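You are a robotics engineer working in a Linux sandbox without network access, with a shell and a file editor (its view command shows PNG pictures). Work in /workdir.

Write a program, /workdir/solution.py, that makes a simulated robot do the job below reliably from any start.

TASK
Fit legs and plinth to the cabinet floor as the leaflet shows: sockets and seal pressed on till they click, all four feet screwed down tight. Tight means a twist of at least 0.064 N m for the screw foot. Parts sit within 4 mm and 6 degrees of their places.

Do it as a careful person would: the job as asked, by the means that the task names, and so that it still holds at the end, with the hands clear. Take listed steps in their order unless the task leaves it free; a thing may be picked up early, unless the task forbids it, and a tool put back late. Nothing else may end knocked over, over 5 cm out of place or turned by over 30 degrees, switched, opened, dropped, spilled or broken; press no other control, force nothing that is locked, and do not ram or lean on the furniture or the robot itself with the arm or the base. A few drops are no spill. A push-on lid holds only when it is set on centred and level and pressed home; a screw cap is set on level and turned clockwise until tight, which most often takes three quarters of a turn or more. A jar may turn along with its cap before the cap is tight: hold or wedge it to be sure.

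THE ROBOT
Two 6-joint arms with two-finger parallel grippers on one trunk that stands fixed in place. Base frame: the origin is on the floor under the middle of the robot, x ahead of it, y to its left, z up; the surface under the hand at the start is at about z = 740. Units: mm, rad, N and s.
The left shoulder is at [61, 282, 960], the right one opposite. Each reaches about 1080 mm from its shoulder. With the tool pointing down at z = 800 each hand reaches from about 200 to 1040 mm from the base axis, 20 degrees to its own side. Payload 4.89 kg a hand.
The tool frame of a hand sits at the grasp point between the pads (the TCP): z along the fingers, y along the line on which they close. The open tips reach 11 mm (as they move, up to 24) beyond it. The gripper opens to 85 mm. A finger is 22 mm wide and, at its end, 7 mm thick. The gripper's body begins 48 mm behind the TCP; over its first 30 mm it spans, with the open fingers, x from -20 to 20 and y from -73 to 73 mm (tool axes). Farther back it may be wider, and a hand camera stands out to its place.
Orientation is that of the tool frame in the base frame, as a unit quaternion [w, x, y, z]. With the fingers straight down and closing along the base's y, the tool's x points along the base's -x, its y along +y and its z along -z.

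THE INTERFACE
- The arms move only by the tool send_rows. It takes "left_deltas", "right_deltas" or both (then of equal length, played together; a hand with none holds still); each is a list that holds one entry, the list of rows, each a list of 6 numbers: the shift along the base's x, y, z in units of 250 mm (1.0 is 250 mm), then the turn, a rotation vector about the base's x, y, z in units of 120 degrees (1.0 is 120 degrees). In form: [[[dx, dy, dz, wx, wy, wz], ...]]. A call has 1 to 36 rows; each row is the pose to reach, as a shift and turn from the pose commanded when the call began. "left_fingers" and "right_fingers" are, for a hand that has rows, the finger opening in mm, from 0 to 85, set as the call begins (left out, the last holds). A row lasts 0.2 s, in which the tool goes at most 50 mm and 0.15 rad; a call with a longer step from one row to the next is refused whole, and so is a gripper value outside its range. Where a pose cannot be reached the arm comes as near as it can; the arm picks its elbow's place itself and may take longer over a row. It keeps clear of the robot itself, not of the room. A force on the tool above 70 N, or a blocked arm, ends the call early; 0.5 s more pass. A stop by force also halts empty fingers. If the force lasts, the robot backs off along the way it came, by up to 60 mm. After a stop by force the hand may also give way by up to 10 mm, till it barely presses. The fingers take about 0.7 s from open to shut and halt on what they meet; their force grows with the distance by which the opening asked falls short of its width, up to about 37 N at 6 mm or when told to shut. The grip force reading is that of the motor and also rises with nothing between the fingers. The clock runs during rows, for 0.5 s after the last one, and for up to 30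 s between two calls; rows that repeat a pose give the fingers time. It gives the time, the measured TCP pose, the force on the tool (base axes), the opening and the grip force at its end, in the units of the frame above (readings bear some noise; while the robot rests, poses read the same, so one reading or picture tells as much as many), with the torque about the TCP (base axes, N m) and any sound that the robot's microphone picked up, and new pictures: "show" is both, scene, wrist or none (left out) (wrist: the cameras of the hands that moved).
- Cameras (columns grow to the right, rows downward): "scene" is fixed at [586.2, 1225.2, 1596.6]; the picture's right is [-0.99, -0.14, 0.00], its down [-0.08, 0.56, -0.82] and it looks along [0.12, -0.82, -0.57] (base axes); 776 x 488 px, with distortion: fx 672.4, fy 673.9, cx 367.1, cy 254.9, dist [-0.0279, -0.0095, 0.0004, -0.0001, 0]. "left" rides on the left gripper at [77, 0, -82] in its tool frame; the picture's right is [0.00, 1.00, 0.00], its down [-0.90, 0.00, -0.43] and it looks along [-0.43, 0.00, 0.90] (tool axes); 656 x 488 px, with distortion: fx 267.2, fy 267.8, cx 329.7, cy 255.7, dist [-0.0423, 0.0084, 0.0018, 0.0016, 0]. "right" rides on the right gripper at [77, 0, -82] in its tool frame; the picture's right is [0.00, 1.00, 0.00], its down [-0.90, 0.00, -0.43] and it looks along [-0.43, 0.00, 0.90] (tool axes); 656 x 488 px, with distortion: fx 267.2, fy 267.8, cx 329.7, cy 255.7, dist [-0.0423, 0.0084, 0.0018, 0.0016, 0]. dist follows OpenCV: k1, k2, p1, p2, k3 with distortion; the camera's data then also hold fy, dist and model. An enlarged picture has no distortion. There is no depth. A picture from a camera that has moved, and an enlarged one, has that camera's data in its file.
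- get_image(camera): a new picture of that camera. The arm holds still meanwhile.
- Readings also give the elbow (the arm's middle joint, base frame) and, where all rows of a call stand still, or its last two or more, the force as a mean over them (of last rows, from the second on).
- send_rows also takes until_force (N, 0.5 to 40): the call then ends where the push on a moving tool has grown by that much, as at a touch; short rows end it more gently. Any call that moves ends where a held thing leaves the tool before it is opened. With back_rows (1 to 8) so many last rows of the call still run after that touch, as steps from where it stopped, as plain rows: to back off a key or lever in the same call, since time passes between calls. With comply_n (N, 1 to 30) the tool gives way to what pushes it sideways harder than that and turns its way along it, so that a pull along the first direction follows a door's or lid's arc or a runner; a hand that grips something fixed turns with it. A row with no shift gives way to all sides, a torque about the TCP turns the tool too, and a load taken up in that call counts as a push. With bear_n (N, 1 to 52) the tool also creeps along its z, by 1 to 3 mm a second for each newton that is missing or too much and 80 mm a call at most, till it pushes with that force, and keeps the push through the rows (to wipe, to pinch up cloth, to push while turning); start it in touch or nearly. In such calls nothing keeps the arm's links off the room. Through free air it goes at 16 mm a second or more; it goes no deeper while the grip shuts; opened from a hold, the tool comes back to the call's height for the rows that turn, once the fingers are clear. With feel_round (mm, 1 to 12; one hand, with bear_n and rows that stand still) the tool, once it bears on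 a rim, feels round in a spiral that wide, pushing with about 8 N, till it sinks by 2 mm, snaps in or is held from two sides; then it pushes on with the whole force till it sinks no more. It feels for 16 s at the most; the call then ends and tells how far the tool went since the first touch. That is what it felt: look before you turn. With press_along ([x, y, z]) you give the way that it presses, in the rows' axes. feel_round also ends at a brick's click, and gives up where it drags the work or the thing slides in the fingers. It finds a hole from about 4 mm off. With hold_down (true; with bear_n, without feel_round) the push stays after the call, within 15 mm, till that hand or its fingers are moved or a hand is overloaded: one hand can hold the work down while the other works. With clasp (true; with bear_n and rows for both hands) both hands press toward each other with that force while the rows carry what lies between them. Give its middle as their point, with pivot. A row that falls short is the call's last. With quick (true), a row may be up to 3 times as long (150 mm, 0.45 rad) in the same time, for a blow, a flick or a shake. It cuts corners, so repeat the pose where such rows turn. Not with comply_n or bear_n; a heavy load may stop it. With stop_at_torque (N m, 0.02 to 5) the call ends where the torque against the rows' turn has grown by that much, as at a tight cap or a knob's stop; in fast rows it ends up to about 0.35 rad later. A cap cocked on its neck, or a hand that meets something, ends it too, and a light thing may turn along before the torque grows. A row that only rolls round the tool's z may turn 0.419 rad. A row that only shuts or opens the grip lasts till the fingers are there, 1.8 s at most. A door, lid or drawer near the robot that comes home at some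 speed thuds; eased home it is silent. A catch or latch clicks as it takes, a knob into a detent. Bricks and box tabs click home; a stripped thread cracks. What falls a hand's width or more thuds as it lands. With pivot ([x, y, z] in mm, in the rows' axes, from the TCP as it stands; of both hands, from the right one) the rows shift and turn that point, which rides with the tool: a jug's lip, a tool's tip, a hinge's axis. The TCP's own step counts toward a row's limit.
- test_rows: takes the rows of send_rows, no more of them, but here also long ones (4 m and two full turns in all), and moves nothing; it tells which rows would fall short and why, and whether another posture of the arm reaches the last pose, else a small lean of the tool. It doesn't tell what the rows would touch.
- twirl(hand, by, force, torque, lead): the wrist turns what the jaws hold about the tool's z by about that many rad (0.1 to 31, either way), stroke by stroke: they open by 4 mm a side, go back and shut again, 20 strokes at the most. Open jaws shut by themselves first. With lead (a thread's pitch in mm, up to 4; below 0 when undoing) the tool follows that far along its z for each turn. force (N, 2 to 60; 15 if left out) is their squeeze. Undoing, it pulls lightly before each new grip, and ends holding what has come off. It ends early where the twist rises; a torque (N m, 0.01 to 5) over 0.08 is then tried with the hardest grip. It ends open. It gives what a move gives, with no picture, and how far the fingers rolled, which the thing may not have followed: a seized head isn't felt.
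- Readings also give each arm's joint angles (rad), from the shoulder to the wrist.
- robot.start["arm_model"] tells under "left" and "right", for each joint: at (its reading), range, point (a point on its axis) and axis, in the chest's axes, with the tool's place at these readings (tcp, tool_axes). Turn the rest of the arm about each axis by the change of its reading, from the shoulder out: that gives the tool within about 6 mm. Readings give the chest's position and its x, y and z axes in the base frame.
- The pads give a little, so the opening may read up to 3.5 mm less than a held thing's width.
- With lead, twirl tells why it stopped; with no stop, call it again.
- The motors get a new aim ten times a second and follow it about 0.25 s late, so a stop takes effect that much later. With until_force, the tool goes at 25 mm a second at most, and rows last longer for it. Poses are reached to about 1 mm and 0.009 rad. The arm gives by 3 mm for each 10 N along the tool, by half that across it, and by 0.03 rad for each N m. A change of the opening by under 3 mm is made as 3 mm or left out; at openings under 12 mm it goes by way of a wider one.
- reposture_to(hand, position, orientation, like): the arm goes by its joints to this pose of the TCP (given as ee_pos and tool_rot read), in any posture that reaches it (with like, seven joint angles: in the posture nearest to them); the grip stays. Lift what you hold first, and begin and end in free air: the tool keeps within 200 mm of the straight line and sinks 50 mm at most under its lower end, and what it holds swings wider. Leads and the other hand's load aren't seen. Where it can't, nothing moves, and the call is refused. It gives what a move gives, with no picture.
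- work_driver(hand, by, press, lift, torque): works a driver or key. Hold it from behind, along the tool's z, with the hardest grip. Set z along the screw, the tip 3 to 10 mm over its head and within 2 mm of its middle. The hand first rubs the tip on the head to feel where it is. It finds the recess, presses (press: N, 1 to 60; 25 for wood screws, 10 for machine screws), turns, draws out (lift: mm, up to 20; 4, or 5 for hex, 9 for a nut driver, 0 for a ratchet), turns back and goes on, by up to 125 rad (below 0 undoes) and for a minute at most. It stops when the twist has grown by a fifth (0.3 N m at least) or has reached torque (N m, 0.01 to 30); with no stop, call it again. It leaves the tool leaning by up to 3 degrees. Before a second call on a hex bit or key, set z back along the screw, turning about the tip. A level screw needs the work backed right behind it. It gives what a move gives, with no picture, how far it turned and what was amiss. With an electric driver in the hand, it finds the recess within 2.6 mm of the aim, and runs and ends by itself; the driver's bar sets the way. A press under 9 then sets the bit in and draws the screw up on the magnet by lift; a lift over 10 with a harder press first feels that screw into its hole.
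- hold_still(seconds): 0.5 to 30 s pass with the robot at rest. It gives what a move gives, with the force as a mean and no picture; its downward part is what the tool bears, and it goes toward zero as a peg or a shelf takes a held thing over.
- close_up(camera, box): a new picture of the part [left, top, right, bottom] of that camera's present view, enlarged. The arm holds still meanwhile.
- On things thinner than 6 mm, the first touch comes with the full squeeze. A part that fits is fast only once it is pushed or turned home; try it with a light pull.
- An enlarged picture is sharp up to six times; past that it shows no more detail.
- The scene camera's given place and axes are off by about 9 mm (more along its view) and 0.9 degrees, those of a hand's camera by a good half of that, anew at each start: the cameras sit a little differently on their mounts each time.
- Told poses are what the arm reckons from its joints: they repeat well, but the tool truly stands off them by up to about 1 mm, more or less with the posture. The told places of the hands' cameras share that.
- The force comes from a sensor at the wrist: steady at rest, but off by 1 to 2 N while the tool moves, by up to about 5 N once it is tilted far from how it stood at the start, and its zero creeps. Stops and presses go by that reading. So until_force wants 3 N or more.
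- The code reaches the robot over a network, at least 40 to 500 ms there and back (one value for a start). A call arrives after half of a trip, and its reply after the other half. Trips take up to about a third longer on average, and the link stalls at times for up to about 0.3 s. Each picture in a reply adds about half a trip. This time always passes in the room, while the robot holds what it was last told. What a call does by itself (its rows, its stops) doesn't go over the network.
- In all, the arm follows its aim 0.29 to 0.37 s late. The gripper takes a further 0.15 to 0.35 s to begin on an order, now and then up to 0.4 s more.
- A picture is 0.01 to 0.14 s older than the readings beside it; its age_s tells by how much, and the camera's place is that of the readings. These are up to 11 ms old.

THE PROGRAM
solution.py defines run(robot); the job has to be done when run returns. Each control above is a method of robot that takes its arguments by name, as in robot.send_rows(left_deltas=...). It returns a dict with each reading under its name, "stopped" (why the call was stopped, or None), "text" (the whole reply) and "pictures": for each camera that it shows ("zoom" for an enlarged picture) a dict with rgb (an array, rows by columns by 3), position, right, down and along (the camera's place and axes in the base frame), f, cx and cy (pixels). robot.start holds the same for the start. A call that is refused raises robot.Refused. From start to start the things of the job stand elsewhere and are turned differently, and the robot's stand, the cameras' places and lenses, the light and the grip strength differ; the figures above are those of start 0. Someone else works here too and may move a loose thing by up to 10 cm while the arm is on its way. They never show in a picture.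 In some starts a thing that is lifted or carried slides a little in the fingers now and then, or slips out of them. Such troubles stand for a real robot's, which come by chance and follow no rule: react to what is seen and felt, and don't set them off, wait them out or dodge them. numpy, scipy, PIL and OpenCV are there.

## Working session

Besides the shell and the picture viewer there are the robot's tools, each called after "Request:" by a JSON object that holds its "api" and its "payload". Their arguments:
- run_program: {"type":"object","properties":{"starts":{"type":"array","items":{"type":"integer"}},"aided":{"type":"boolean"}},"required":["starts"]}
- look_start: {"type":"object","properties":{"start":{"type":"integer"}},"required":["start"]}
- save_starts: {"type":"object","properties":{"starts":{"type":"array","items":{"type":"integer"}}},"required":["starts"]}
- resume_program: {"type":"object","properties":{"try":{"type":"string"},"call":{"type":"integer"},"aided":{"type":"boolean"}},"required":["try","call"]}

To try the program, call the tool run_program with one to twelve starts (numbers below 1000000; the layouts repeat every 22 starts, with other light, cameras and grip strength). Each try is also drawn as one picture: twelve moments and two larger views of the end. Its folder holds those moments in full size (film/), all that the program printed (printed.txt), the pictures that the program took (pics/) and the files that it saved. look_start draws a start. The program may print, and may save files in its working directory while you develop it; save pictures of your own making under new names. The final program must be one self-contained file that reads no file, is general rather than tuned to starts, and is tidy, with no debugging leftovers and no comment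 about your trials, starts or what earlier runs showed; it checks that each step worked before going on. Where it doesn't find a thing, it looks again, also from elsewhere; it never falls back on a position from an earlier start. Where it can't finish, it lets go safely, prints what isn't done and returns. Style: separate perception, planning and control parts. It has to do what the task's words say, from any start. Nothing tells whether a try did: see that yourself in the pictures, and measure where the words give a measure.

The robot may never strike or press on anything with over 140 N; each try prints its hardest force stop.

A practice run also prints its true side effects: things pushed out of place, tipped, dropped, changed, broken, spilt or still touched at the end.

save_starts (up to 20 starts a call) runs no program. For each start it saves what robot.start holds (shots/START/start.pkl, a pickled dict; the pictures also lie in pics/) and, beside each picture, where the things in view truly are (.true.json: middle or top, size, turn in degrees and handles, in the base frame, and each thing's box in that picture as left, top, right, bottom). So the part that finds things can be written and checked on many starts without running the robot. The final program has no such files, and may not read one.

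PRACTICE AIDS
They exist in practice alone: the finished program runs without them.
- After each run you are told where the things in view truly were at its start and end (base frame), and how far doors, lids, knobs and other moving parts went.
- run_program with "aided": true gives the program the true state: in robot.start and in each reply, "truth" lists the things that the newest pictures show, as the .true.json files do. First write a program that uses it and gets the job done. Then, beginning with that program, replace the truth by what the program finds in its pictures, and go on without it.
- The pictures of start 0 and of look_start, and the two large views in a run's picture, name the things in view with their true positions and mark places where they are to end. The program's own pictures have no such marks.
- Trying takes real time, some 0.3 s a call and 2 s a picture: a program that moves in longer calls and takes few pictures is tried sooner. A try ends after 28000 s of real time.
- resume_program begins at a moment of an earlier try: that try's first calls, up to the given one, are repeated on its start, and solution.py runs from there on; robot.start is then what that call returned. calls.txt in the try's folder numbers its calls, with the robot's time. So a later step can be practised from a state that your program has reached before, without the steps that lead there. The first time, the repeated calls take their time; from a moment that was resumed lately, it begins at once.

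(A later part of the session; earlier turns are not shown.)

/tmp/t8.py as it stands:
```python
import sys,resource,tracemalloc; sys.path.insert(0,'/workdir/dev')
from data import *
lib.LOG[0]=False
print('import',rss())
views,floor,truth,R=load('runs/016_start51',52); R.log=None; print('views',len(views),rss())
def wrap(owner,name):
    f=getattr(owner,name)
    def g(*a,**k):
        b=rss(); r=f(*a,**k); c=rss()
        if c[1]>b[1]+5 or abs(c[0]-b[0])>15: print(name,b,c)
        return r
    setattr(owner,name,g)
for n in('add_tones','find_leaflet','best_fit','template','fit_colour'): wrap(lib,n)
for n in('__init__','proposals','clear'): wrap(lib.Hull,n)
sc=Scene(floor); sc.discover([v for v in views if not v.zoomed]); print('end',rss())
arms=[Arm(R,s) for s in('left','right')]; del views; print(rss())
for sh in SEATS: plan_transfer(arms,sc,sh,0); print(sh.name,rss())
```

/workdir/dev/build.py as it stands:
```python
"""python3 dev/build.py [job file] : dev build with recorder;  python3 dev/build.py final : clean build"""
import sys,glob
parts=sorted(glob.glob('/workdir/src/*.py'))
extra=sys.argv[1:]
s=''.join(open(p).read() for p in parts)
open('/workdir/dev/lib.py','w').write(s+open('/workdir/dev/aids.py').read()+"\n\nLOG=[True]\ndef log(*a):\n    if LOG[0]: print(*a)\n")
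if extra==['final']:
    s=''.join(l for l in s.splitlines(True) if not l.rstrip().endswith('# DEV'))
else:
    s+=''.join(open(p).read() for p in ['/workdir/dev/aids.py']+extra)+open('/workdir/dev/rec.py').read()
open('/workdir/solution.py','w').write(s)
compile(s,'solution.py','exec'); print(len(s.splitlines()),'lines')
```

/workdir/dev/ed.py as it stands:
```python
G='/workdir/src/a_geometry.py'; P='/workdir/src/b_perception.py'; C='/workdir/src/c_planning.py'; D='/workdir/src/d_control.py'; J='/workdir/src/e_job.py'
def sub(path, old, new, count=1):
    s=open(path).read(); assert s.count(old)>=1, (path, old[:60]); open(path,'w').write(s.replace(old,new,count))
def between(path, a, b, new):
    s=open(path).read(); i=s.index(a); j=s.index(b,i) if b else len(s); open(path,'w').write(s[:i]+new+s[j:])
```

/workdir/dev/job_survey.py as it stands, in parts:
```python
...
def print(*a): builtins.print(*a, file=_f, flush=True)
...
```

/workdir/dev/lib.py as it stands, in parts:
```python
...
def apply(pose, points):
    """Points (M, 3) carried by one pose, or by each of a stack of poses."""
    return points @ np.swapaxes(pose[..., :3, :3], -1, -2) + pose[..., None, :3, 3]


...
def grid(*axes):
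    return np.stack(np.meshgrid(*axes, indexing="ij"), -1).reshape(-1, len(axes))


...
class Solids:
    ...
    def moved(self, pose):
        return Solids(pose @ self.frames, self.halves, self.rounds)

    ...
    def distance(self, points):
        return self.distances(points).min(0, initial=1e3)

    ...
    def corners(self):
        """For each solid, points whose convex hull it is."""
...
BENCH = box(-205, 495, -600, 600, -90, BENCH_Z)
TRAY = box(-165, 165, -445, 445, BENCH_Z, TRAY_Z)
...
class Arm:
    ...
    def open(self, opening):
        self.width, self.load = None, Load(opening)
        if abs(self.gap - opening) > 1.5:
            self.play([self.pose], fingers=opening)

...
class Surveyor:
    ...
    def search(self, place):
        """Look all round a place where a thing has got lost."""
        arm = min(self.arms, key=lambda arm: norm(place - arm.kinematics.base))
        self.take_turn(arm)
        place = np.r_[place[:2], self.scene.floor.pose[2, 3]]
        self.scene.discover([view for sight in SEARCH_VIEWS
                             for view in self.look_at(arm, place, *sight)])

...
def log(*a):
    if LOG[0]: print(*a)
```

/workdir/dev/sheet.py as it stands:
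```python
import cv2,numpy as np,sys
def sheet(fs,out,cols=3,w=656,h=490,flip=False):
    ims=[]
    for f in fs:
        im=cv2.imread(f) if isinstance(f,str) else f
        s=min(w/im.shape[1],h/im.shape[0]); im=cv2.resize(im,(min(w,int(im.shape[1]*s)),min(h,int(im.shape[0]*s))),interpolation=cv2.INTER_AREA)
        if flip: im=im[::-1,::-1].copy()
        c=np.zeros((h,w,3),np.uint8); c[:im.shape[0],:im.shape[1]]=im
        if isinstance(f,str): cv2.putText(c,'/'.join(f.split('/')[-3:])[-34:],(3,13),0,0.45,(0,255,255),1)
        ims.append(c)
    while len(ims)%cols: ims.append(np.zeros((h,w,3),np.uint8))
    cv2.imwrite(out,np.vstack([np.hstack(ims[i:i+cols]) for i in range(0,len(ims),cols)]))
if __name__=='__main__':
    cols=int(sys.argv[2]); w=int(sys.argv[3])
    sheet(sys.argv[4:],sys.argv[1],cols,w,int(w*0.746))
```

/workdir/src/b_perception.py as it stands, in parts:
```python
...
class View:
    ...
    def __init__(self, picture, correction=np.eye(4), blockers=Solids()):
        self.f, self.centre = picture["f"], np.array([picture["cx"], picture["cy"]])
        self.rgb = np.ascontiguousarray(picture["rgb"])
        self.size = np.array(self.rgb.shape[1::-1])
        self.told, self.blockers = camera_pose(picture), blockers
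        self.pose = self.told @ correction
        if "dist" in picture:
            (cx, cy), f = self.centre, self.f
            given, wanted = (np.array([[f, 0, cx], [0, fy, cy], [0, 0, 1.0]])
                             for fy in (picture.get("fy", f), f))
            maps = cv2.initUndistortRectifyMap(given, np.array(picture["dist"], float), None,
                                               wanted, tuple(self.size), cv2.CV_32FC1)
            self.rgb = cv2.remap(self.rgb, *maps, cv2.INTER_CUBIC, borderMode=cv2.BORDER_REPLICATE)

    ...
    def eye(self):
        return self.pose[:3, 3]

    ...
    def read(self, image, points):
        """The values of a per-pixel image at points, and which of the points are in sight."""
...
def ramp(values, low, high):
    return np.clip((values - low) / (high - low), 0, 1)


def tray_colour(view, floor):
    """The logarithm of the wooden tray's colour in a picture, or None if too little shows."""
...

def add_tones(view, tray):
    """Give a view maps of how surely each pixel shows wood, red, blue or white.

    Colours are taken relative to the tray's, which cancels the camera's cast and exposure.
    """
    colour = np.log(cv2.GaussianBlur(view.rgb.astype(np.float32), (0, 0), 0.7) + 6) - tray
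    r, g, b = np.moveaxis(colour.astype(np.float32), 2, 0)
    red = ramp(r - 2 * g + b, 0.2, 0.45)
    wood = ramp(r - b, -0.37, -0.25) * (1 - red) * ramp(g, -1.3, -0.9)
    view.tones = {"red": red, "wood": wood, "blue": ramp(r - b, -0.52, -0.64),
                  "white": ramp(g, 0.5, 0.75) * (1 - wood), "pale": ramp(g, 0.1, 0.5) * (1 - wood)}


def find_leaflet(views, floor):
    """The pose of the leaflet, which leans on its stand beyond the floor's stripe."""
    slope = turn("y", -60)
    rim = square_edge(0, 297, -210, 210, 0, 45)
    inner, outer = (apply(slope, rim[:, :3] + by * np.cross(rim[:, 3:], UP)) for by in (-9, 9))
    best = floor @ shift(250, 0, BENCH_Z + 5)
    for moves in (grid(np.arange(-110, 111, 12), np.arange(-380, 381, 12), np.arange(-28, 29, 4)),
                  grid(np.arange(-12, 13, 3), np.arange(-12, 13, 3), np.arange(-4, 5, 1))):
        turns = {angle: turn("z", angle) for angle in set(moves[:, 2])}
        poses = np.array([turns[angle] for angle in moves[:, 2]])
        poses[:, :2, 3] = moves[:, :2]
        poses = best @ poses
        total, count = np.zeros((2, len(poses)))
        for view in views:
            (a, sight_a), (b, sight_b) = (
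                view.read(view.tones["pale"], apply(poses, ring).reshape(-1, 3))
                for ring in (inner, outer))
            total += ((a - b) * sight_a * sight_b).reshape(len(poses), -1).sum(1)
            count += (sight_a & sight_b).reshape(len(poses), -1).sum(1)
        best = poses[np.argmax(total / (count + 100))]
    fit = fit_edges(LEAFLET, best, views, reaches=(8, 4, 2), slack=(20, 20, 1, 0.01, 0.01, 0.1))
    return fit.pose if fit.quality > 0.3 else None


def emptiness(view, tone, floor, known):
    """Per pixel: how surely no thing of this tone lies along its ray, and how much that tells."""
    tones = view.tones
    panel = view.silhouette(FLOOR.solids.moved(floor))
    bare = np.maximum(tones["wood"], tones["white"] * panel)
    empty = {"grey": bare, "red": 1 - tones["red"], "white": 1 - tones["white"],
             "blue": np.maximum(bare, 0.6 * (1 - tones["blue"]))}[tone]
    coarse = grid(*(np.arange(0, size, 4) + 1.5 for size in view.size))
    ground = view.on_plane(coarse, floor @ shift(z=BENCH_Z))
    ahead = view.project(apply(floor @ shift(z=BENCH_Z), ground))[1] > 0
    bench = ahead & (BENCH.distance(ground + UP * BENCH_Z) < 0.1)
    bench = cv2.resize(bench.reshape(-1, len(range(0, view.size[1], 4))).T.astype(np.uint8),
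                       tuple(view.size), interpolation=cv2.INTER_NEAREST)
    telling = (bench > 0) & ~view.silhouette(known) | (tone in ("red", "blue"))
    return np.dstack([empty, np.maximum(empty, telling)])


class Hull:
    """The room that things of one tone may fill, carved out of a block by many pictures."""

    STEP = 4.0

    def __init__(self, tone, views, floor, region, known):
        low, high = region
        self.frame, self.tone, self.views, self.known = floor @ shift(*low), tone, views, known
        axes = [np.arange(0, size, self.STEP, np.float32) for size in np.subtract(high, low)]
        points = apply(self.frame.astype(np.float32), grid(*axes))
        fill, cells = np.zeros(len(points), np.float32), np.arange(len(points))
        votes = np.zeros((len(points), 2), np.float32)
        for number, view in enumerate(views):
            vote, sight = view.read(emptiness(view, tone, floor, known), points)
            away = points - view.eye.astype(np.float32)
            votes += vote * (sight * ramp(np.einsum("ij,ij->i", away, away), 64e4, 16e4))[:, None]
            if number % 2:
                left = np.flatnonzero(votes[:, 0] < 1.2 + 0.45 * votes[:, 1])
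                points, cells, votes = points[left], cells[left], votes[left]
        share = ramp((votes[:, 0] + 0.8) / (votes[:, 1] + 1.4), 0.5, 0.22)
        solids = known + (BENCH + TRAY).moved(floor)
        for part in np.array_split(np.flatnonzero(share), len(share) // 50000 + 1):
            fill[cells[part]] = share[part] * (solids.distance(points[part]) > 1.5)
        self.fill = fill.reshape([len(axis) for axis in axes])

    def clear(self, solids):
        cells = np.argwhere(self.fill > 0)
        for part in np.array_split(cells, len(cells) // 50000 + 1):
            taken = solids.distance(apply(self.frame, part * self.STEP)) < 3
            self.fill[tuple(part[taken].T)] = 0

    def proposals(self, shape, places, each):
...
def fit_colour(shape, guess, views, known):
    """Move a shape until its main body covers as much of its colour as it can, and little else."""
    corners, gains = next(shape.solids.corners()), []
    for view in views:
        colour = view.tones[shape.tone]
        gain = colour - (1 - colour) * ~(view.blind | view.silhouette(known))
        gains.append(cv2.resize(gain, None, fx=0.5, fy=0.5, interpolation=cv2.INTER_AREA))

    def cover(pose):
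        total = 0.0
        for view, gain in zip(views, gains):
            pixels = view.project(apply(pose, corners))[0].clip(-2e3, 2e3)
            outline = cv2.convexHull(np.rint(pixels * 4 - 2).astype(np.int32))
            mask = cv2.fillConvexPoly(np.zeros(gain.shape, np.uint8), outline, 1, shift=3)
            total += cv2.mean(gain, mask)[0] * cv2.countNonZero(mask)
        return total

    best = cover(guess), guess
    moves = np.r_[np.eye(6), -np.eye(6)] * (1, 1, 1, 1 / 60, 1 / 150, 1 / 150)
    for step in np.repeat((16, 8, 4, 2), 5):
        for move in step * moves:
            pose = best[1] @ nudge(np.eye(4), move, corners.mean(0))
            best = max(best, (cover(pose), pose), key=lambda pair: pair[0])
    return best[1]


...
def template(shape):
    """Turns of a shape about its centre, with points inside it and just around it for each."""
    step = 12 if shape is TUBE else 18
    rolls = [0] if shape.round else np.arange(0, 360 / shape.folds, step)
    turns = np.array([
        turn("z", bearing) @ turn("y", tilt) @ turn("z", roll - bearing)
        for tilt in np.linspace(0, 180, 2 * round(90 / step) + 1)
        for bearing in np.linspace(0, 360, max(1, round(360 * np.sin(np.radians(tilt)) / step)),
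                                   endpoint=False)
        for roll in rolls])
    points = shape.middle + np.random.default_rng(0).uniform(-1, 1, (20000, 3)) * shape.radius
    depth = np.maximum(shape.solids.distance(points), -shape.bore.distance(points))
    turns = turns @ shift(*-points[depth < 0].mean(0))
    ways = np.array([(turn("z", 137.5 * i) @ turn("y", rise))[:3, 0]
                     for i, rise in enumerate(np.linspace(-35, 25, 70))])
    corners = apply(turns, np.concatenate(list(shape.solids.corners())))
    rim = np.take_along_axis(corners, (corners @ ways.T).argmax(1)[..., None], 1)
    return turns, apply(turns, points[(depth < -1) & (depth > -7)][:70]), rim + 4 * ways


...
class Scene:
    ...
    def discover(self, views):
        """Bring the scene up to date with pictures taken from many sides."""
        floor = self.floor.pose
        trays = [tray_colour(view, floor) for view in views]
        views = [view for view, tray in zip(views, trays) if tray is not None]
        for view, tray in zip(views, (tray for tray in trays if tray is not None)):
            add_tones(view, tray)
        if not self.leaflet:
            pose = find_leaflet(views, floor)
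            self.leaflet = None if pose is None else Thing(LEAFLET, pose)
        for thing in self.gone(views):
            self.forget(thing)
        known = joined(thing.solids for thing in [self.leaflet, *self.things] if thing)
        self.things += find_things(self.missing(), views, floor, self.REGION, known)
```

```bash
cd /workdir && for s in 44 53 54; do echo "== $s"; grep -n -E "^plinth (seal|board)|TROUBLE" runs/016_start$s/dev.txt | head -12| cut -c1-170; done; grep -n -A22 -m1 "^plinth seal" runs/016_start44/dev.txt | cut -c1-170;  grep -n -A22 -m1 "^plinth seal" runs/016_start53/dev.txt | cut -c1-170
```

```text
== 44
128:TROUBLE the plinth clip has slid too far in the fingers 656.3
210:plinth board 0 [1464 s]: right from [ 794. -435.  813.] tilt 20 cost 1.0 
220:plinth seal 0 [1522 s]: right from [ 794. -386.  766.] tilt 30 cost 2.6 
232:TROUBLE no way is found to bring a plinth seal to its place 1588.5
235:TROUBLE no plinth seal is to be found 1656.5
237:TROUBLE no plinth seal is to be found 1708.3
239:TROUBLE no plinth seal is to be found 1760.3
241:TROUBLE no plinth seal is to be found 1812.9
243:TROUBLE no plinth seal is to be found 1865.0
245:TROUBLE no plinth seal is to be found 1916.9
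247:TROUBLE no plinth seal is to be found 1969.6
249:TROUBLE no plinth seal is to be found 2021.1
== 53
207:plinth board 0 [1466 s]: right from [ 845. -433.  813.] tilt 30 cost 6.1 
218:plinth seal 0 [1519 s]: right from [ 844. -384.  765.] tilt 50 cost 6.8 
230:plinth seal 0 [1579 s]: right from [954. -30. 871.] tilt 60 cost 7.9 
235:TROUBLE the right arm was stopped on its way 1602.2
239:TROUBLE no plinth seal is to be found 1670.7
241:TROUBLE no plinth seal is to be found 1721.5
243:TROUBLE no plinth seal is to be found 1770.8
245:TROUBLE no plinth seal is to be found 1820.8
247:TROUBLE no plinth seal is to be found 1871.4
249:TROUBLE no plinth seal is to be found 1920.4
251:TROUBLE no plinth seal is to be found 1970.3
253:TROUBLE no plinth seal is to be found 2020.8
== 54
42:TROUBLE the leg socket has slid too far in the fingers 212.9
66:TROUBLE no leg socket is to be found 303.7
68:TROUBLE no leg socket is to be found 362.4
70:TROUBLE no leg socket is to be found 421.8
72:TROUBLE no leg socket is to be found 480.5
74:TROUBLE no leg socket is to be found 538.7
76:TROUBLE no leg socket is to be found 597.7
78:TROUBLE no leg socket is to be found 656.4
80:TROUBLE no leg socket is to be found 715.2
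82:TROUBLE no leg socket is to be found 775.1
84:TROUBLE no leg socket is to be found 833.1
86:TROUBLE no leg socket is to be found 892.0
220:plinth seal 0 [1522 s]: right from [ 794. -386.  766.] tilt 30 cost 2.6 
221-  inspect q 0.95/142 d[0.  0.7 0.5] r[-0.1  0.  -0.1]
222-  at grasp [-0.5 -0.5  0.1]
223-  lifted 23.2 [0.  0.9 0. ]
224-  in hand q 0.88/88 d[0.2 0.  0.3] r[ 0.  -0.1  0.1]
225-  host q 0.70/257 d[-2.2  1.8 -1. ] r[-0.1 -0.1  0.2]
226-    ! ["stopped in row 7 (right hand): the force on the tool changed by as much as was asked; the commanded pose now lies on the row's lin"]
227-  touch h 0.6 [0.4 0.4] [-0.2  0.3  1.3]
228-    ! ['heard: snap']
229-  press h -12.3 [ 0.5 -0.3] [-3.2 -1.1 34.6]
230-  unloaded h -12.1 [ 0.3 -0.1] [0.3 0.2 1. ]
231-  inspect q 0.65/115 d[-1.1 -0.2  1.4] r[ 4.4 -0.2 -0.6]
232-TROUBLE no way is found to bring a plinth seal to its place 1588.5
233-  search [902. -31. 870.] ['plinth seal']
234-  survey ['plinth seal']
235-TROUBLE no plinth seal is to be found 1656.5
236-  survey ['plinth seal']
237-TROUBLE no plinth seal is to be found 1708.3
238-  survey ['plinth seal']
239-TROUBLE no plinth seal is to be found 1760.3
240-  survey ['plinth seal']
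241-TROUBLE no plinth seal is to be found 1812.9
242-  survey ['plinth seal']
218:plinth seal 0 [1519 s]: right from [ 844. -384.  765.] tilt 50 cost 6.8 
219-  inspect q 0.90/88 d[0.6 0.1 0.8] r[ 0.1 -0.4 -0.1]
220-  at grasp [ 0.5 -0.1  0.4]
221-  lifted 23.0 [ 1.9 -3.7 -2.5]
222-  in hand q 0.91/35 d[-0.3 -0.  -0.2] r[-0.1  0.1  0.1]
223-  host q 0.42/120 d[-1.9 -0.5  0. ] r[-0.1 -0.1 -0.5]
224-    ! ["stopped in row 5 (right hand): the force on the tool changed by as much as was asked; the commanded pose now lies on the row's lin"]
225-  touch h 12.5 [-0.1  0.3] [-0.  -0.1  0.7]
226-    ! ['heard: snap']
227-  press h -9.7 [ 0.9 -0.6] [-2.9  0.5 32. ]
228-  unloaded h -8.8 [ 0.5 -0.1] [-0.1 -0.5  0.2]
229-  inspect q 0.75/51 d[-0.3  0.9  1.6] r[-3.9  0.   0. ]
230-plinth seal 0 [1579 s]: right from [954. -30. 871.] tilt 60 cost 7.9 
231-  inspect q 0.54/135 d[-0.5  0.   0.3] r[-0.7 -0.   0.6]
232-  at grasp [0.1 0.4 1. ]
233-  lifted 23.0 [-1.2  0.9 -3.8]
234-    ! ['heard: pop', "stopped in row 2 (right hand): the force on the tool changed by as much as was asked; the commanded pose now lies on the row's lin"]
235-TROUBLE the right arm was stopped on its way 1602.2
236-    ! ["stopped in row 2 (right hand): the force on the tool changed by as much as was asked; the commanded pose now lies on the row's lin"]
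237-  search [ 875. -111.  921.] ['plinth seal']
238-  survey ['plinth seal']
239-TROUBLE no plinth seal is to be found 1670.7
240-  survey ['plinth seal']
```

```bash
cd /workdir && python3 - <<'E'
import re,glob
n=0
for f in sorted(glob.glob('runs/01[3-6]_start*/dev.txt')):
    cur=''
    for l in open(f):
        if re.match(r'(leg|plinth|screw) ',l): cur=l.strip()[:40]
        m=re.search(r'(in hand|slid\?) q (\S+) d\[(.*?)\] r\[(.*?)\]',l)
        if m:
            n+=1
            d=[float(x) for x in m[3].split()]; r=[float(x) for x in m[4].split()]
            if max(map(abs,d))>1.8 or max(map(abs,r[:2]))>2.5 or float(m[2].split('/')[0])<0.55: print(f[5:16],cur,'|',l.strip())
        if 'lost what' in l or 'thud' in l: print(f[5:16],cur,'|',l.strip())
print(n)
E
grep -h -i -E "slip|slid|moved|troubl" runs/016_start*/printed.txt | sort | uniq -c | head -30; ls runs
```

```text
014_start22 leg socket 0 [40 s]: right from [678. 18 | in hand q 0.73/200 d[ 0.2 -0.1 -0.5] r[-0.8  3.   0.3]
015_start28 plinth board 0 [769 s]: left from [725.  | slid? q 0.67/193 d[ 3.9 -1.7 -4.6] r[ 0.1  4.2 -0.4]
015_start28 plinth board 0 [769 s]: left from [725.  | in hand q 0.69/195 d[ 4.3 -1.4 -4.9] r[ 0.1  3.8 -0.4]
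015_start31 plinth seal 0 [862 s]: right from [ 846. | slid? q 0.51/21 d[ 0.4 -1.5  0.3] r[ 1.5  1.2 -0.4]
015_start31 plinth seal 0 [862 s]: right from [ 846. | in hand q 0.44/24 d[-0.  -0.2 -0. ] r[-0.1  0.7 -0.3]
016_start45 leg tube 3 [556 s]: left from [971. 577. | in hand q 0.79/179 d[ 1.   0.3 -0.9] r[-2.9 -0.9 -1.2]
016_start45 plinth clip 0 [629 s]: left from [778. 2 | in hand q 0.84/152 d[0.  0.6 0.2] r[-0.3  3.6 -0.8]
016_start47 leg tube 3 [555 s]: left from [673. 294. | in hand q 0.71/169 d[-1.   1.   1.6] r[15.8 -3.1 20. ]
016_start47 plinth clip 0 [685 s]: left from [705. 2 | in hand q 0.83/143 d[-0.3  0.3  0.4] r[-0.5  3.  -0.1]
016_start47 plinth clip 1 [798 s]: left from [775.   | in hand q 0.79/150 d[-0.4  1.4 -0.2] r[-0.3  3.7 -0.5]
016_start48 plinth board 0 [1574 s]: right from [ 79 | TROUBLE the right hand has lost what it held 1607.9
016_start48 plinth board 0 [1676 s]: right from [ 88 | in hand q 0.72/118 d[1.9 0.3 0.5] r[ 0.8 -2.3 -0.5]
016_start48 plinth board 0 [1676 s]: right from [ 88 | slid? q 0.75/94 d[-1.6 -0.6 -2.3] r[0.1 6.2 0.6]
016_start48 plinth board 0 [1676 s]: right from [ 88 | in hand q 0.77/95 d[-1.7 -0.5 -2.5] r[0.  6.  0.6]
016_start49 leg tube 1 [411 s]: left from [907. 469. | in hand q 0.76/187 d[-0.5  0.2 -0.2] r[-0.8  2.8 -1.5]
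016_start49 leg tube 2 [500 s]: left from [675. 189. | slid? q 0.63/144 d[ 1.8 -0.3 -0.8] r[-1.4 -2.9  0. ]
016_start49 leg tube 2 [500 s]: left from [675. 189. | in hand q 0.68/143 d[ 2.  -0.2 -0.9] r[-0.9 -3.1  0.4]
016_start51 leg tube 3 [505 s]: left from [675. 291. | in hand q 0.73/165 d[1.3 0.5 2. ] r[-0.2  1.1 -0.7]
016_start51 plinth clip 1 [614 s]: right from [ 976. | in hand q 0.85/153 d[0.6 0.4 1.2] r[ 1.1  2.9 -0.3]
016_start51 screw foot 2 [1066 s]: right from [ 844. | in hand q 0.75/97 d[-0.1  2.  -0.3] r[ 0.1 -0.1 -0. ]
016_start53 screw foot 3 [1289 s]: right from [ 835. | in hand q 0.71/96 d[-0.9  2.2  0. ] r[-0.7 -0.5 -0.5]
016_start54 leg socket 0 [180 s]: left from [892.  2 | slid? q 0.77/195 d[ 1.3  0.3 -5. ] r[ 0.6 -5.7 -1. ]
016_start54 leg socket 0 [180 s]: left from [892.  2 | in hand q 0.82/195 d[ 1.6  0.4 -5.6] r[ 0.4 -5.9 -0.9]
016_start54 leg socket 0 [180 s]: left from [892.  2 | in hand q 0.80/196 d[-0.6 -0.2  0.4] r[ 0.4 -5.8  2.2]
016_start54 leg socket 0 [180 s]: left from [892.  2 | ! ['heard: thud, thud, thud, thud']
016_start54 leg socket 0 [180 s]: left from [892.  2 | ! ['heard: thud, thud, thud, thud']
016_start54 leg socket 0 [180 s]: left from [892.  2 | ! ['heard: thud, thud, thud, thud', "stopped in row 6 (left hand): the force on the tool changed by as much as was asked; the commanded pose now lies on the row's line"]
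016_start54 leg socket 0 [180 s]: left from [892.  2 | ! ['heard: thud, thud, thud']
201
      1 leg socket 1: the leg socket has slid too far in the fingers
      1 plinth clip 2: the plinth clip has slid too far in the fingers
002_start1
004_start0
005_start0
006_start0
007_start0
008_start0
009_start0
010_start0
011_start0
012_start0
012_start14
012_start3
013_start22
013_start23
013_start24
013_start25
013_start26
013_start27
013_start28
013_start29
013_start30
013_start31
013_start35
013_start36
014_start22
014_start23
014_start24
014_start31
015_start22
015_start23
015_start28
015_start31
016_start44
016_start45
016_start46
016_start47
016_start48
016_start49
016_start50
016_start51
016_start52
016_start53
016_start54
016_start55
```

```bash
cd /workdir && cat dev/data.py dev/mock.py; cat runs/016_start48/dev.txt | sed -n '/^plinth board/,$p' | head -30 | cut -c1-170
```

```text
import sys,pickle,glob,json,time,os
sys.path.insert(0,'/workdir/dev')
from lib import *
import lib
from sheet import sheet
np.set_printoptions(precision=2,suppress=True,linewidth=170)
class Refused(Exception): pass
@functools.lru_cache(None)
def files(run):
    log=pickle.load(open(run+'/log.pkl','rb')); out={}
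    fs={k:sorted(glob.glob(f'{run}/pics/*_{k}.png'),key=lambda f:int(os.path.basename(f).split('_')[0])) for k in('left','right','scene','zoom')}
    for n,(_,_,r) in enumerate(log):
        for k in r.get('pictures',{}):
            out[n,k]=fs[k].pop(0) if fs[k] else None
    return out
def with_pixels(run,n,reply):
    r=dict(reply); r['pictures']={k:dict(v,rgb=cv2.imread(files(run)[n,k])[:,:,::-1].copy()) for k,v in reply.get('pictures',{}).items()}
    return r
class Replay:
    Refused=Refused
    def __init__(s,run,strict=True):
        s.run=run; s.log=pickle.load(open(run+'/log.pkl','rb')); s.n=0; s.start=with_pixels(run,0,s.log[0][2]); s.strict=strict
    def __getattr__(s,name):
        def call(**kw):
            s.n+=1
            if s.n>=len(s.log): raise SystemExit('end of log')
            nm,k,r=s.log[s.n]
            if nm!=name: raise SystemExit(f'diverged at {s.n}: {name} vs {nm}')
            if 'refused' in r: raise Refused(r['refused'])
            return with_pixels(s.run,s.n,r)
        return call
def load(run,upto=10**9):
    """views of a survey run, calibrated"""
    R=Replay(run); arms={s:Arm(R,s) for s in('left','right')}; views=[]; truth={}
    for n,(name,kw,r) in enumerate(R.log[:upto]):
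        if 'left_ee_pos' in r:
            for a in arms.values(): a.note(r)
        for t in r.get('truth',[]):
            if not any(u['name']==t['name'] and norm(np.subtract(u['centre'],t['centre']))<5 for u in truth.values()): truth[len(truth)]=t
        if name in('get_image','close_up') and kw['camera']!='scene':
            a=arms[kw['camera']]; p=with_pixels(run,n,r)['pictures']; v=a.view(next(iter(p.values()))); v.side=a.side; v.n=n; v.zoomed=name=='close_up'; v.tool=a.pose; v.gap=a.gap; views.append(v)
    start=[arms[s].sample for s in arms]
    fresh=[Arm(R,s) for s in arms]
    floor=find_floor([a.view(R.start['pictures'][a.side]) for a in fresh]+[View(R.start['pictures']['scene'])],770.)
    floors=[]
    for s in('right','left'):
        mine=[v for v in views if v.side==s]
        res=calibrate([v for v in mine if not v.zoomed][:9],floor)
        if res is None: print('no calibration',run,s); continue
        arms[s].correction,floor=res; floors.append(floor)
        for v in mine: v.pose=v.told@res[0]
    return views,blend(floors[0],floors[-1],0.5),list(truth.values()),R
def tru(run):
    n=int(run.split('start')[-1])%22; seen={}
    for f in glob.glob(f'/workdir/shots/{n}/pics/*.true.json'):
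        for t in json.load(open(f))['things']: seen[(t['name'],tuple(t['centre']))]=t
    return list(seen.values())
def draw(view,shape,pose,im,col=(0,255,0),s=1):
    e=shape.outline(apply(inv(pose),view.eye[None])[0]); P=apply(pose,e[:,:3])
    vis=~shape.solids.grown(-0.7).moved(pose).hide(P,view.eye)
    uv,d=view.project(P[vis])
    for u in uv[d>20]: cv2.circle(im,tuple(np.rint(((u+.5)*s-.5)*16).clip(-1e6,1e6).astype(int)),8,col,-1,cv2.LINE_AA,4)
def bgr(v,s=1,gamma=0.75):
    im=(255*(v.rgb[:,:,::-1]/255.)**gamma).astype(np.uint8)
    return cv2.resize(im,None,fx=s,fy=s,interpolation=cv2.INTER_CUBIC) if s!=1 else np.ascontiguousarray(im)
KIND={'leg socket':SOCKET,'leg tube':TUBE,'plinth clip':CLIP,'screw foot':FOOT,'plinth board':BOARD,'plinth seal':SEAL}
def truth_pose(t):
    sh=KIND[t['name']]
    if t['tilt']>0: return None
    yaw=t['yaw']+(90 if sh is CLIP else 0)+(180 if sh is BOARD else 0)
    return shift(*t['centre'])@turn('z',yaw)@shift(*-sh.middle)
def crop(view,shape,pose,size=300,col=(0,255,0),extra=()):
    c,d=view.project(apply(pose,shape.middle[None])); r=shape.radius*view.f/d[0]*1.15; s=size/2/r
    M=np.array([[s,0,size/2-s*c[0,0]],[0,s,size/2-s*c[0,1]]])
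    im=cv2.warpAffine(bgr(view),M,(size,size),flags=cv2.INTER_CUBIC)
    for sh,ps,cl in [(shape,pose,col)]+list(extra):
        if cl is None: continue
        e=sh.outline(apply(inv(ps),view.eye[None])[0]); P=apply(ps,e[:,:3])
        vis=~(sh.solids.grown(-0.7).moved(ps)+view.blockers).hide(P,view.eye)
        for u in view.project(P[vis])[0]@M[:,:2].T+M[:,2]: cv2.circle(im,tuple(np.rint(u*16).clip(-1e6,1e6).astype(int)),10,cl,-1,cv2.LINE_AA,4)
    return im
def toned(views,floor):
    out=[]
    for v in views:
        if v.zoomed: continue
        t=tray_colour(v,floor)
        if t is not None: add_tones(v,t); out.append(v)
    return out
CORR0={'left':np.array([-2.79,1.32,-0.46,8.57,-0.64,2.18]),'right':np.array([2.59,0.58,-2.65,8.2,-3.24,1.99])}
OFF0={'left':np.array([0.58,-0.52,-0.78]),'right':np.array([0.41,-0.94,-0.37])}
def view0(run,n,side):
    f=glob.glob(f'/workdir/runs/{run}_start0/pics/{n:03d}_*.png')[0]; d=json.load(open(f[:-4]+'.json')); d['rgb']=cv2.imread(f)[:,:,::-1].copy()
    c=CORR0[side]; v=View(d,shift(*c[:3])@spin(c[3:]/1e3)); v.pose=shift(*-OFF0[side])@v.pose; return v
"""kinematic dry run of the job on cached scenes: no pictures, no physics"""
from test_plan import *
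import traceback
class Mock:
    Refused=Refused
    def __init__(s,run):
        s.start=Replay(run).start; s.r={k:v for k,v in s.start.items() if k!='pictures'}; s.r['clock']=0.; s.kin={k:Kinematics(s.start,k) for k in('left','right')}; s.turned=0; s.F=None
        s.pose={k:Arm(s,k).pose for k in s.kin}
    def reply(s,text='',stopped=None,**k): return dict(s.r,text=text,stopped=stopped,**k)
    def send_rows(s,**kw):
        side='left' if 'left_deltas' in kw else 'right'; rows=np.array(kw[side+'_deltas'][0]); p0=s.pose[side]; last=p0; text=''
        assert len(rows)<=36
        for r in rows:
            p=spin(r[3:]*np.radians(120))@p0; p[:3,3]=p0[:3,3]+r[:3]*250
            if norm(p[:3,3]-last[:3,3])>50 or norm(turn_between(last,p))>0.15: raise Refused('step')
            j,room=s.kin[side].solve(p)
            if room<-1.5: text='out of reach %.0f'%room
            last=p
        s.pose[side]=p; s.r[side+'_ee_pos']=p[:3,3].tolist(); s.r[side+'_tool_rot']=np.roll(Rotation.from_matrix(p[:3,:3]).as_quat(),1).tolist()
        s.r[side+'_joint angles']=np.insert(j,2,0).tolist(); s.r['clock']+=0.2*len(rows)*(1+('until_force' in kw))+0.8
        f=kw.get(side+'_fingers')
        if f is not None: s.r[side+'_finger_gap']=max(f,s.width) if f==0 else f
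        if kw.get('bear_n',0)>40: text+='heard: snap'
        return s.reply(text)
    def twirl(s,**kw):
        s.turned+=1; return s.reply(stopped='twist' if s.turned%4==0 else None,**{'fingers rolled':0.1 if s.turned%4==0 else 6.3})
Arm.look=lambda s:1
class Dry(Fitter):
    def survey(s): pass
    def search(s,p): pass
    def lose(s,t): pass
    def watch(s,arm): pass
    def inspect(s,arm,t,slack): pass
    def check_grasp(s,tr): pass
    def measure_host(s,arm,host,marks):
        v=arm.sight(arm.pose); tr=s.carried
        hid=(finger_solids(round(arm.gap))+PALM).moved(arm.pose)+(tr.thing.shape.solids.moved(arm.pose@inv(tr.grasp)) if tr else Solids())+s.scene.obstacles(tr and tr.thing).grown(-1)
        seen=(v.frames(*v.project(marks),4)&~hid.hide(marks,v.eye)).mean(); s.out.append('v%.0f'%(seen*100)) if seen<0.95 else 0
        return marks
    def pick(s,tr):
        s.robot.width=tr.width; shape=tr.thing.shape
        s.out.append(f"{shape.name[-4]}{tr.arm.side[0]}{180-lean(tr.grasp):.0f}"+(f"x{tr.grasp[0,3]:.0f}" if shape.radius>100 else '')+f":{tr.cost:.0f}"+('' if tr.end.seat is not None else f'>{lean(tr.end.pose):.0f}'))
        super().pick(tr)
    def let_go(s,tr,falls_to=None):
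        super().let_go(tr,falls_to)
        if tr.end.seat is None: tr.thing.pose=tr.end.pose
    def come_from_above(s,*a):
        arm,tool=super().come_from_above(*a); s.out.append(f'^{arm.side[0]}{180-lean(tool):.0f}'); return arm,tool
    def fill(s,shape,seat):
        for _ in range(5):
            try:
                if s.advance(shape,seat): return
            except Trouble as e:
                s.out.append(f'<<{shape.name} {seat}: {e}>>'); 
                if VERB: traceback.print_exc()
                break
        s.carried=None
        for a in s.arms: a.open(85)
        if s.scene.loose(shape): t=s.scene.loose(shape)[0]; t.pose=s.scene.seat(shape,seat); t.seat=seat
VERB='-v' in sys.argv
if __name__=='__main__':
  for run in [a for a in sys.argv[1:] if a!='-v']:
    M=Mock(run); F=Dry(M); F.scene=scene_of(run); F.out=[]; t0=time.time(); lib.LOG[0]=VERB
    F.work()
    seal=F.scene.things[[t.shape for t in F.scene.things].index(SEAL)]; M.width=0
    try: F.press_home(seal,0)
    except Trouble as e: F.out.append(f'<<{e}>>')
    F.withdraw()
    print(run[-7:],F.scene.floor.pose[:2,3].round(),'cpu %.0fs sim %.0fs'%(time.time()-t0,M.r['clock']),F.scene.missing(),' '.join(F.out),flush=True)
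plinth board 0 [1574 s]: right from [ 796. -434.  813.] tilt 20 cost 1.0 
  host q 0.86/150 d[-1.9  0.5  0.3] r[-0.1  0.1 -0.9]
  host q 0.85/157 d[-0.4  0.   0.2] r[-0.2  0.1 -1.6]
  inspect q 0.60/276 d[ 0.6 -0.1  1.1] r[ 0.   0.  -0.1]
  at grasp [-0.5 -0.3  0.7]
  lifted 16.0 [ 0.4  0.3 -2.1]
    ! ['stopped in row 7 (right hand): the held thing left the tool; the commanded pose is now the measured one']
TROUBLE the right hand has lost what it held 1607.9
  search [ 917. -264.  862.] ['plinth board']
   watch plinth seal [ 796. -385.  766.] 0.08/856
  found plinth board [ 884.4 -354.6  813.4] lean 0 q 0.64
  survey ['plinth seal']
plinth board 0 [1676 s]: right from [ 884. -355.  813.] tilt 20 cost 1.0 
  host q 0.11/157 d[0.  1.7 0.1] r[-0.  -0.1  3.1]
  host q 0.04/156 d[ 0.   0.2 -0. ] r[0.  0.1 0.5]
  host q 0.11/151 d[-0.6  0.  -0. ] r[-0.  -0.   0.8]
  host q 0.04/152 d[-0.1 -0.4  0. ] r[-0.   0.   0.2]
  host q 0.03/158 d[-0.   0.4  0. ] r[ 0.  -0.   0.6]
  host q 0.01/116 d[-0.  0. -0.] r[-0.   0.   0.3]
  host q 0.02/153 d[ 0.3 -0.1  0. ] r[ 0.  -0.   0.2]
  host q 0.01/124 d[-0.2 -0.  -0. ] r[-0. -0. -0.]
  inspect q 0.68/270 d[-0.3  0.3  0.9] r[ 0.1  0.1 -0. ]
  at grasp [ 0.9  0.9 -0.2]
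  lifted 16.0 [ 0.2 -0.1 -4.2]
  in hand q 0.72/118 d[1.9 0.3 0.5] r[ 0.8 -2.3 -0.5]
    ! ["stopped in row 5 (right hand): the force on the tool changed by as much as was asked; the commanded pose now lies on the row's lin"]
TROUBLE the right arm was stopped on its way 1749.6
  slid? q 0.75/94 d[-1.6 -0.6 -2.3] r[0.1 6.2 0.6]
  in hand q 0.77/95 d[-1.7 -0.5 -2.5] r[0.  6.  0.6]
    ! ["stopped in row 4 (right hand): the force on the tool changed by as much as was asked; the commanded pose now lies on the row's lin"]
```

```bash
cd /workdir && cp -r src src_v3 && cd dev && python3 - <<'E'
from ed import *
# lazy tones
between(P,'def add_tones(view, tray):','def find_leaflet','''def tones_of(view):
    """Maps of how surely each pixel of a view shows wood, red, blue or white.

    Colours are taken relative to the tray's, which cancels the camera's cast and exposure.
    """
    colour = np.log(cv2.GaussianBlur(view.rgb.astype(np.float32), (0, 0), 0.7) + 6)
    r, g, b = cv2.split(colour - view.tray.astype(np.float32))
    red = ramp(r - 2 * g + b, 0.2, 0.45)
    wood = ramp(r - b, -0.37, -0.25) * (1 - red) * ramp(g, -1.3, -0.9)
    return {"red": red, "wood": wood, "blue": ramp(r - b, -0.52, -0.64),
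            "white": ramp(g, 0.5, 0.75) * (1 - wood), "pale": ramp(g, 0.1, 0.5) * (1 - wood)}


''')
sub(P,'''            (a, sight_a), (b, sight_b) = (
                view.read(view.tones["pale"], apply(poses, ring).reshape(-1, 3))
                for ring in (inner, outer))
            total += ((a - b) * sight_a * sight_b).reshape(len(poses), -1).sum(1)
            count += (sight_a & sight_b).reshape(len(poses), -1).sum(1)
''','''            pale = tones_of(view)["pale"]
            for pair in zip(inner, outer):
                (a, sight_a), (b, sight_b) = (view.read(pale, apply(poses, point[None])[:, 0])
                                              for point in pair)
                total += (a - b) * sight_a * sight_b
                count += sight_a & sight_b
''')
sub(P,'    tones = view.tones\n','    tones = tones_of(view)\n')
sub(P,'colour = view.tones[shape.tone]','colour = tones_of(view)[shape.tone]')
sub(P,'''        trays = [tray_colour(view, floor) for view in views]
        views = [view for view, tray in zip(views, trays) if tray is not None]
        for view, tray in zip(views, (tray for tray in trays if tray is not None)):
            add_tones(view, tray)
''','''        for view in views:
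            view.tray = tray_colour(view, floor)
        views = [view for view in views if view.tray is not None]
''')
sub(P,'''        self.pose = self.told @ correction
        if "dist"''','''        self.pose = self.told @ correction
        self.tray = None  # the colour in which it shows the tray, once that is worked out
        if "dist"''')
between(P,'        axes = [np.arange(0, size, self.STEP, np.float32)','    def clear(self','''        axes = [np.arange(0, size, self.STEP, np.float32) for size in np.subtract(high, low)]
        points = apply(self.frame.astype(np.float32), grid(*axes))
        fill, cells = np.zeros(len(points), np.float32), np.arange(len(points), dtype=np.int32)
        votes = np.zeros((len(points), 2), np.float32)
        for number, view in enumerate(views):
            empty = emptiness(view, tone, floor, known)
            for part in portions(len(points)):
                vote, sight = view.read(empty, points[part])
                away = np.square(points[part] - view.eye.astype(np.float32)) @ np.ones(3, np.float32)
                votes[part] += vote * (sight * ramp(away, 800 ** 2, 400 ** 2))[:, None]
            if number % 2:
                left = votes[:, 0] < 1.2 + 0.45 * votes[:, 1]
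                points, cells, votes = points[left], cells[left], votes[left]
        share = ramp((votes[:, 0] + 0.8) / (votes[:, 1] + 1.4), 0.5, 0.22)
        points, cells, share = points[share > 0], cells[share > 0], share[share > 0]
        solids = known + (BENCH + TRAY).moved(floor)
        for part in portions(len(points)):
            fill[cells[part]] = share[part] * (solids.distance(points[part]) > 1.5)
        self.fill = fill.reshape([len(axis) for axis in axes])

''')
sub(P,'''        for part in np.array_split(cells, len(cells) // 50000 + 1):
            taken = solids.distance(apply(self.frame, part * self.STEP)) < 3
            self.fill[tuple(part[taken].T)] = 0
''','''        for part in portions(len(cells)):
            taken = solids.distance(apply(self.frame, cells[part] * self.STEP)) < 3
            self.fill[tuple(cells[part][taken].T)] = 0
''')
sub(P,'''class Hull:
''','''def portions(count, size=10000):
    """Slices by which to work through a long array in little memory."""
    return [slice(first, first + size) for first in range(0, count, size)]


class Hull:
''')
sub(P,'''    rim = np.take_along_axis(corners, (corners @ ways.T).argmax(1)[..., None], 1)
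''','''    rim = np.stack([corners[np.arange(len(turns)), (corners @ way).argmax(1)] for way in ways], 1)
''')
E
sed -i "s/if t is not None: add_tones(v,t); out.append(v)/if t is not None: v.tray=t; v.tones=tones_of(v); out.append(v)/" data.py
sed -i "s/for n in('add_tones',/for n in(/" /tmp/t8.py
cd .. && python3 dev/build.py && time python3 /tmp/t8.py
```

```text
2286 lines
import (92, 92)
views 24 (171, 201)
find_leaflet (171, 201) (248, 248)
__init__ (248, 248) (271, 337)
__init__ (262, 339) (271, 349)
end (271, 349)
(271, 349)
leg socket (271, 349)
leg tube (271, 349)
plinth clip (271, 349)
screw foot (271, 349)
plinth board (271, 349)
plinth seal (271, 349)
real	0m43.843s
user	0m42.828s
sys	0m0.752s
```

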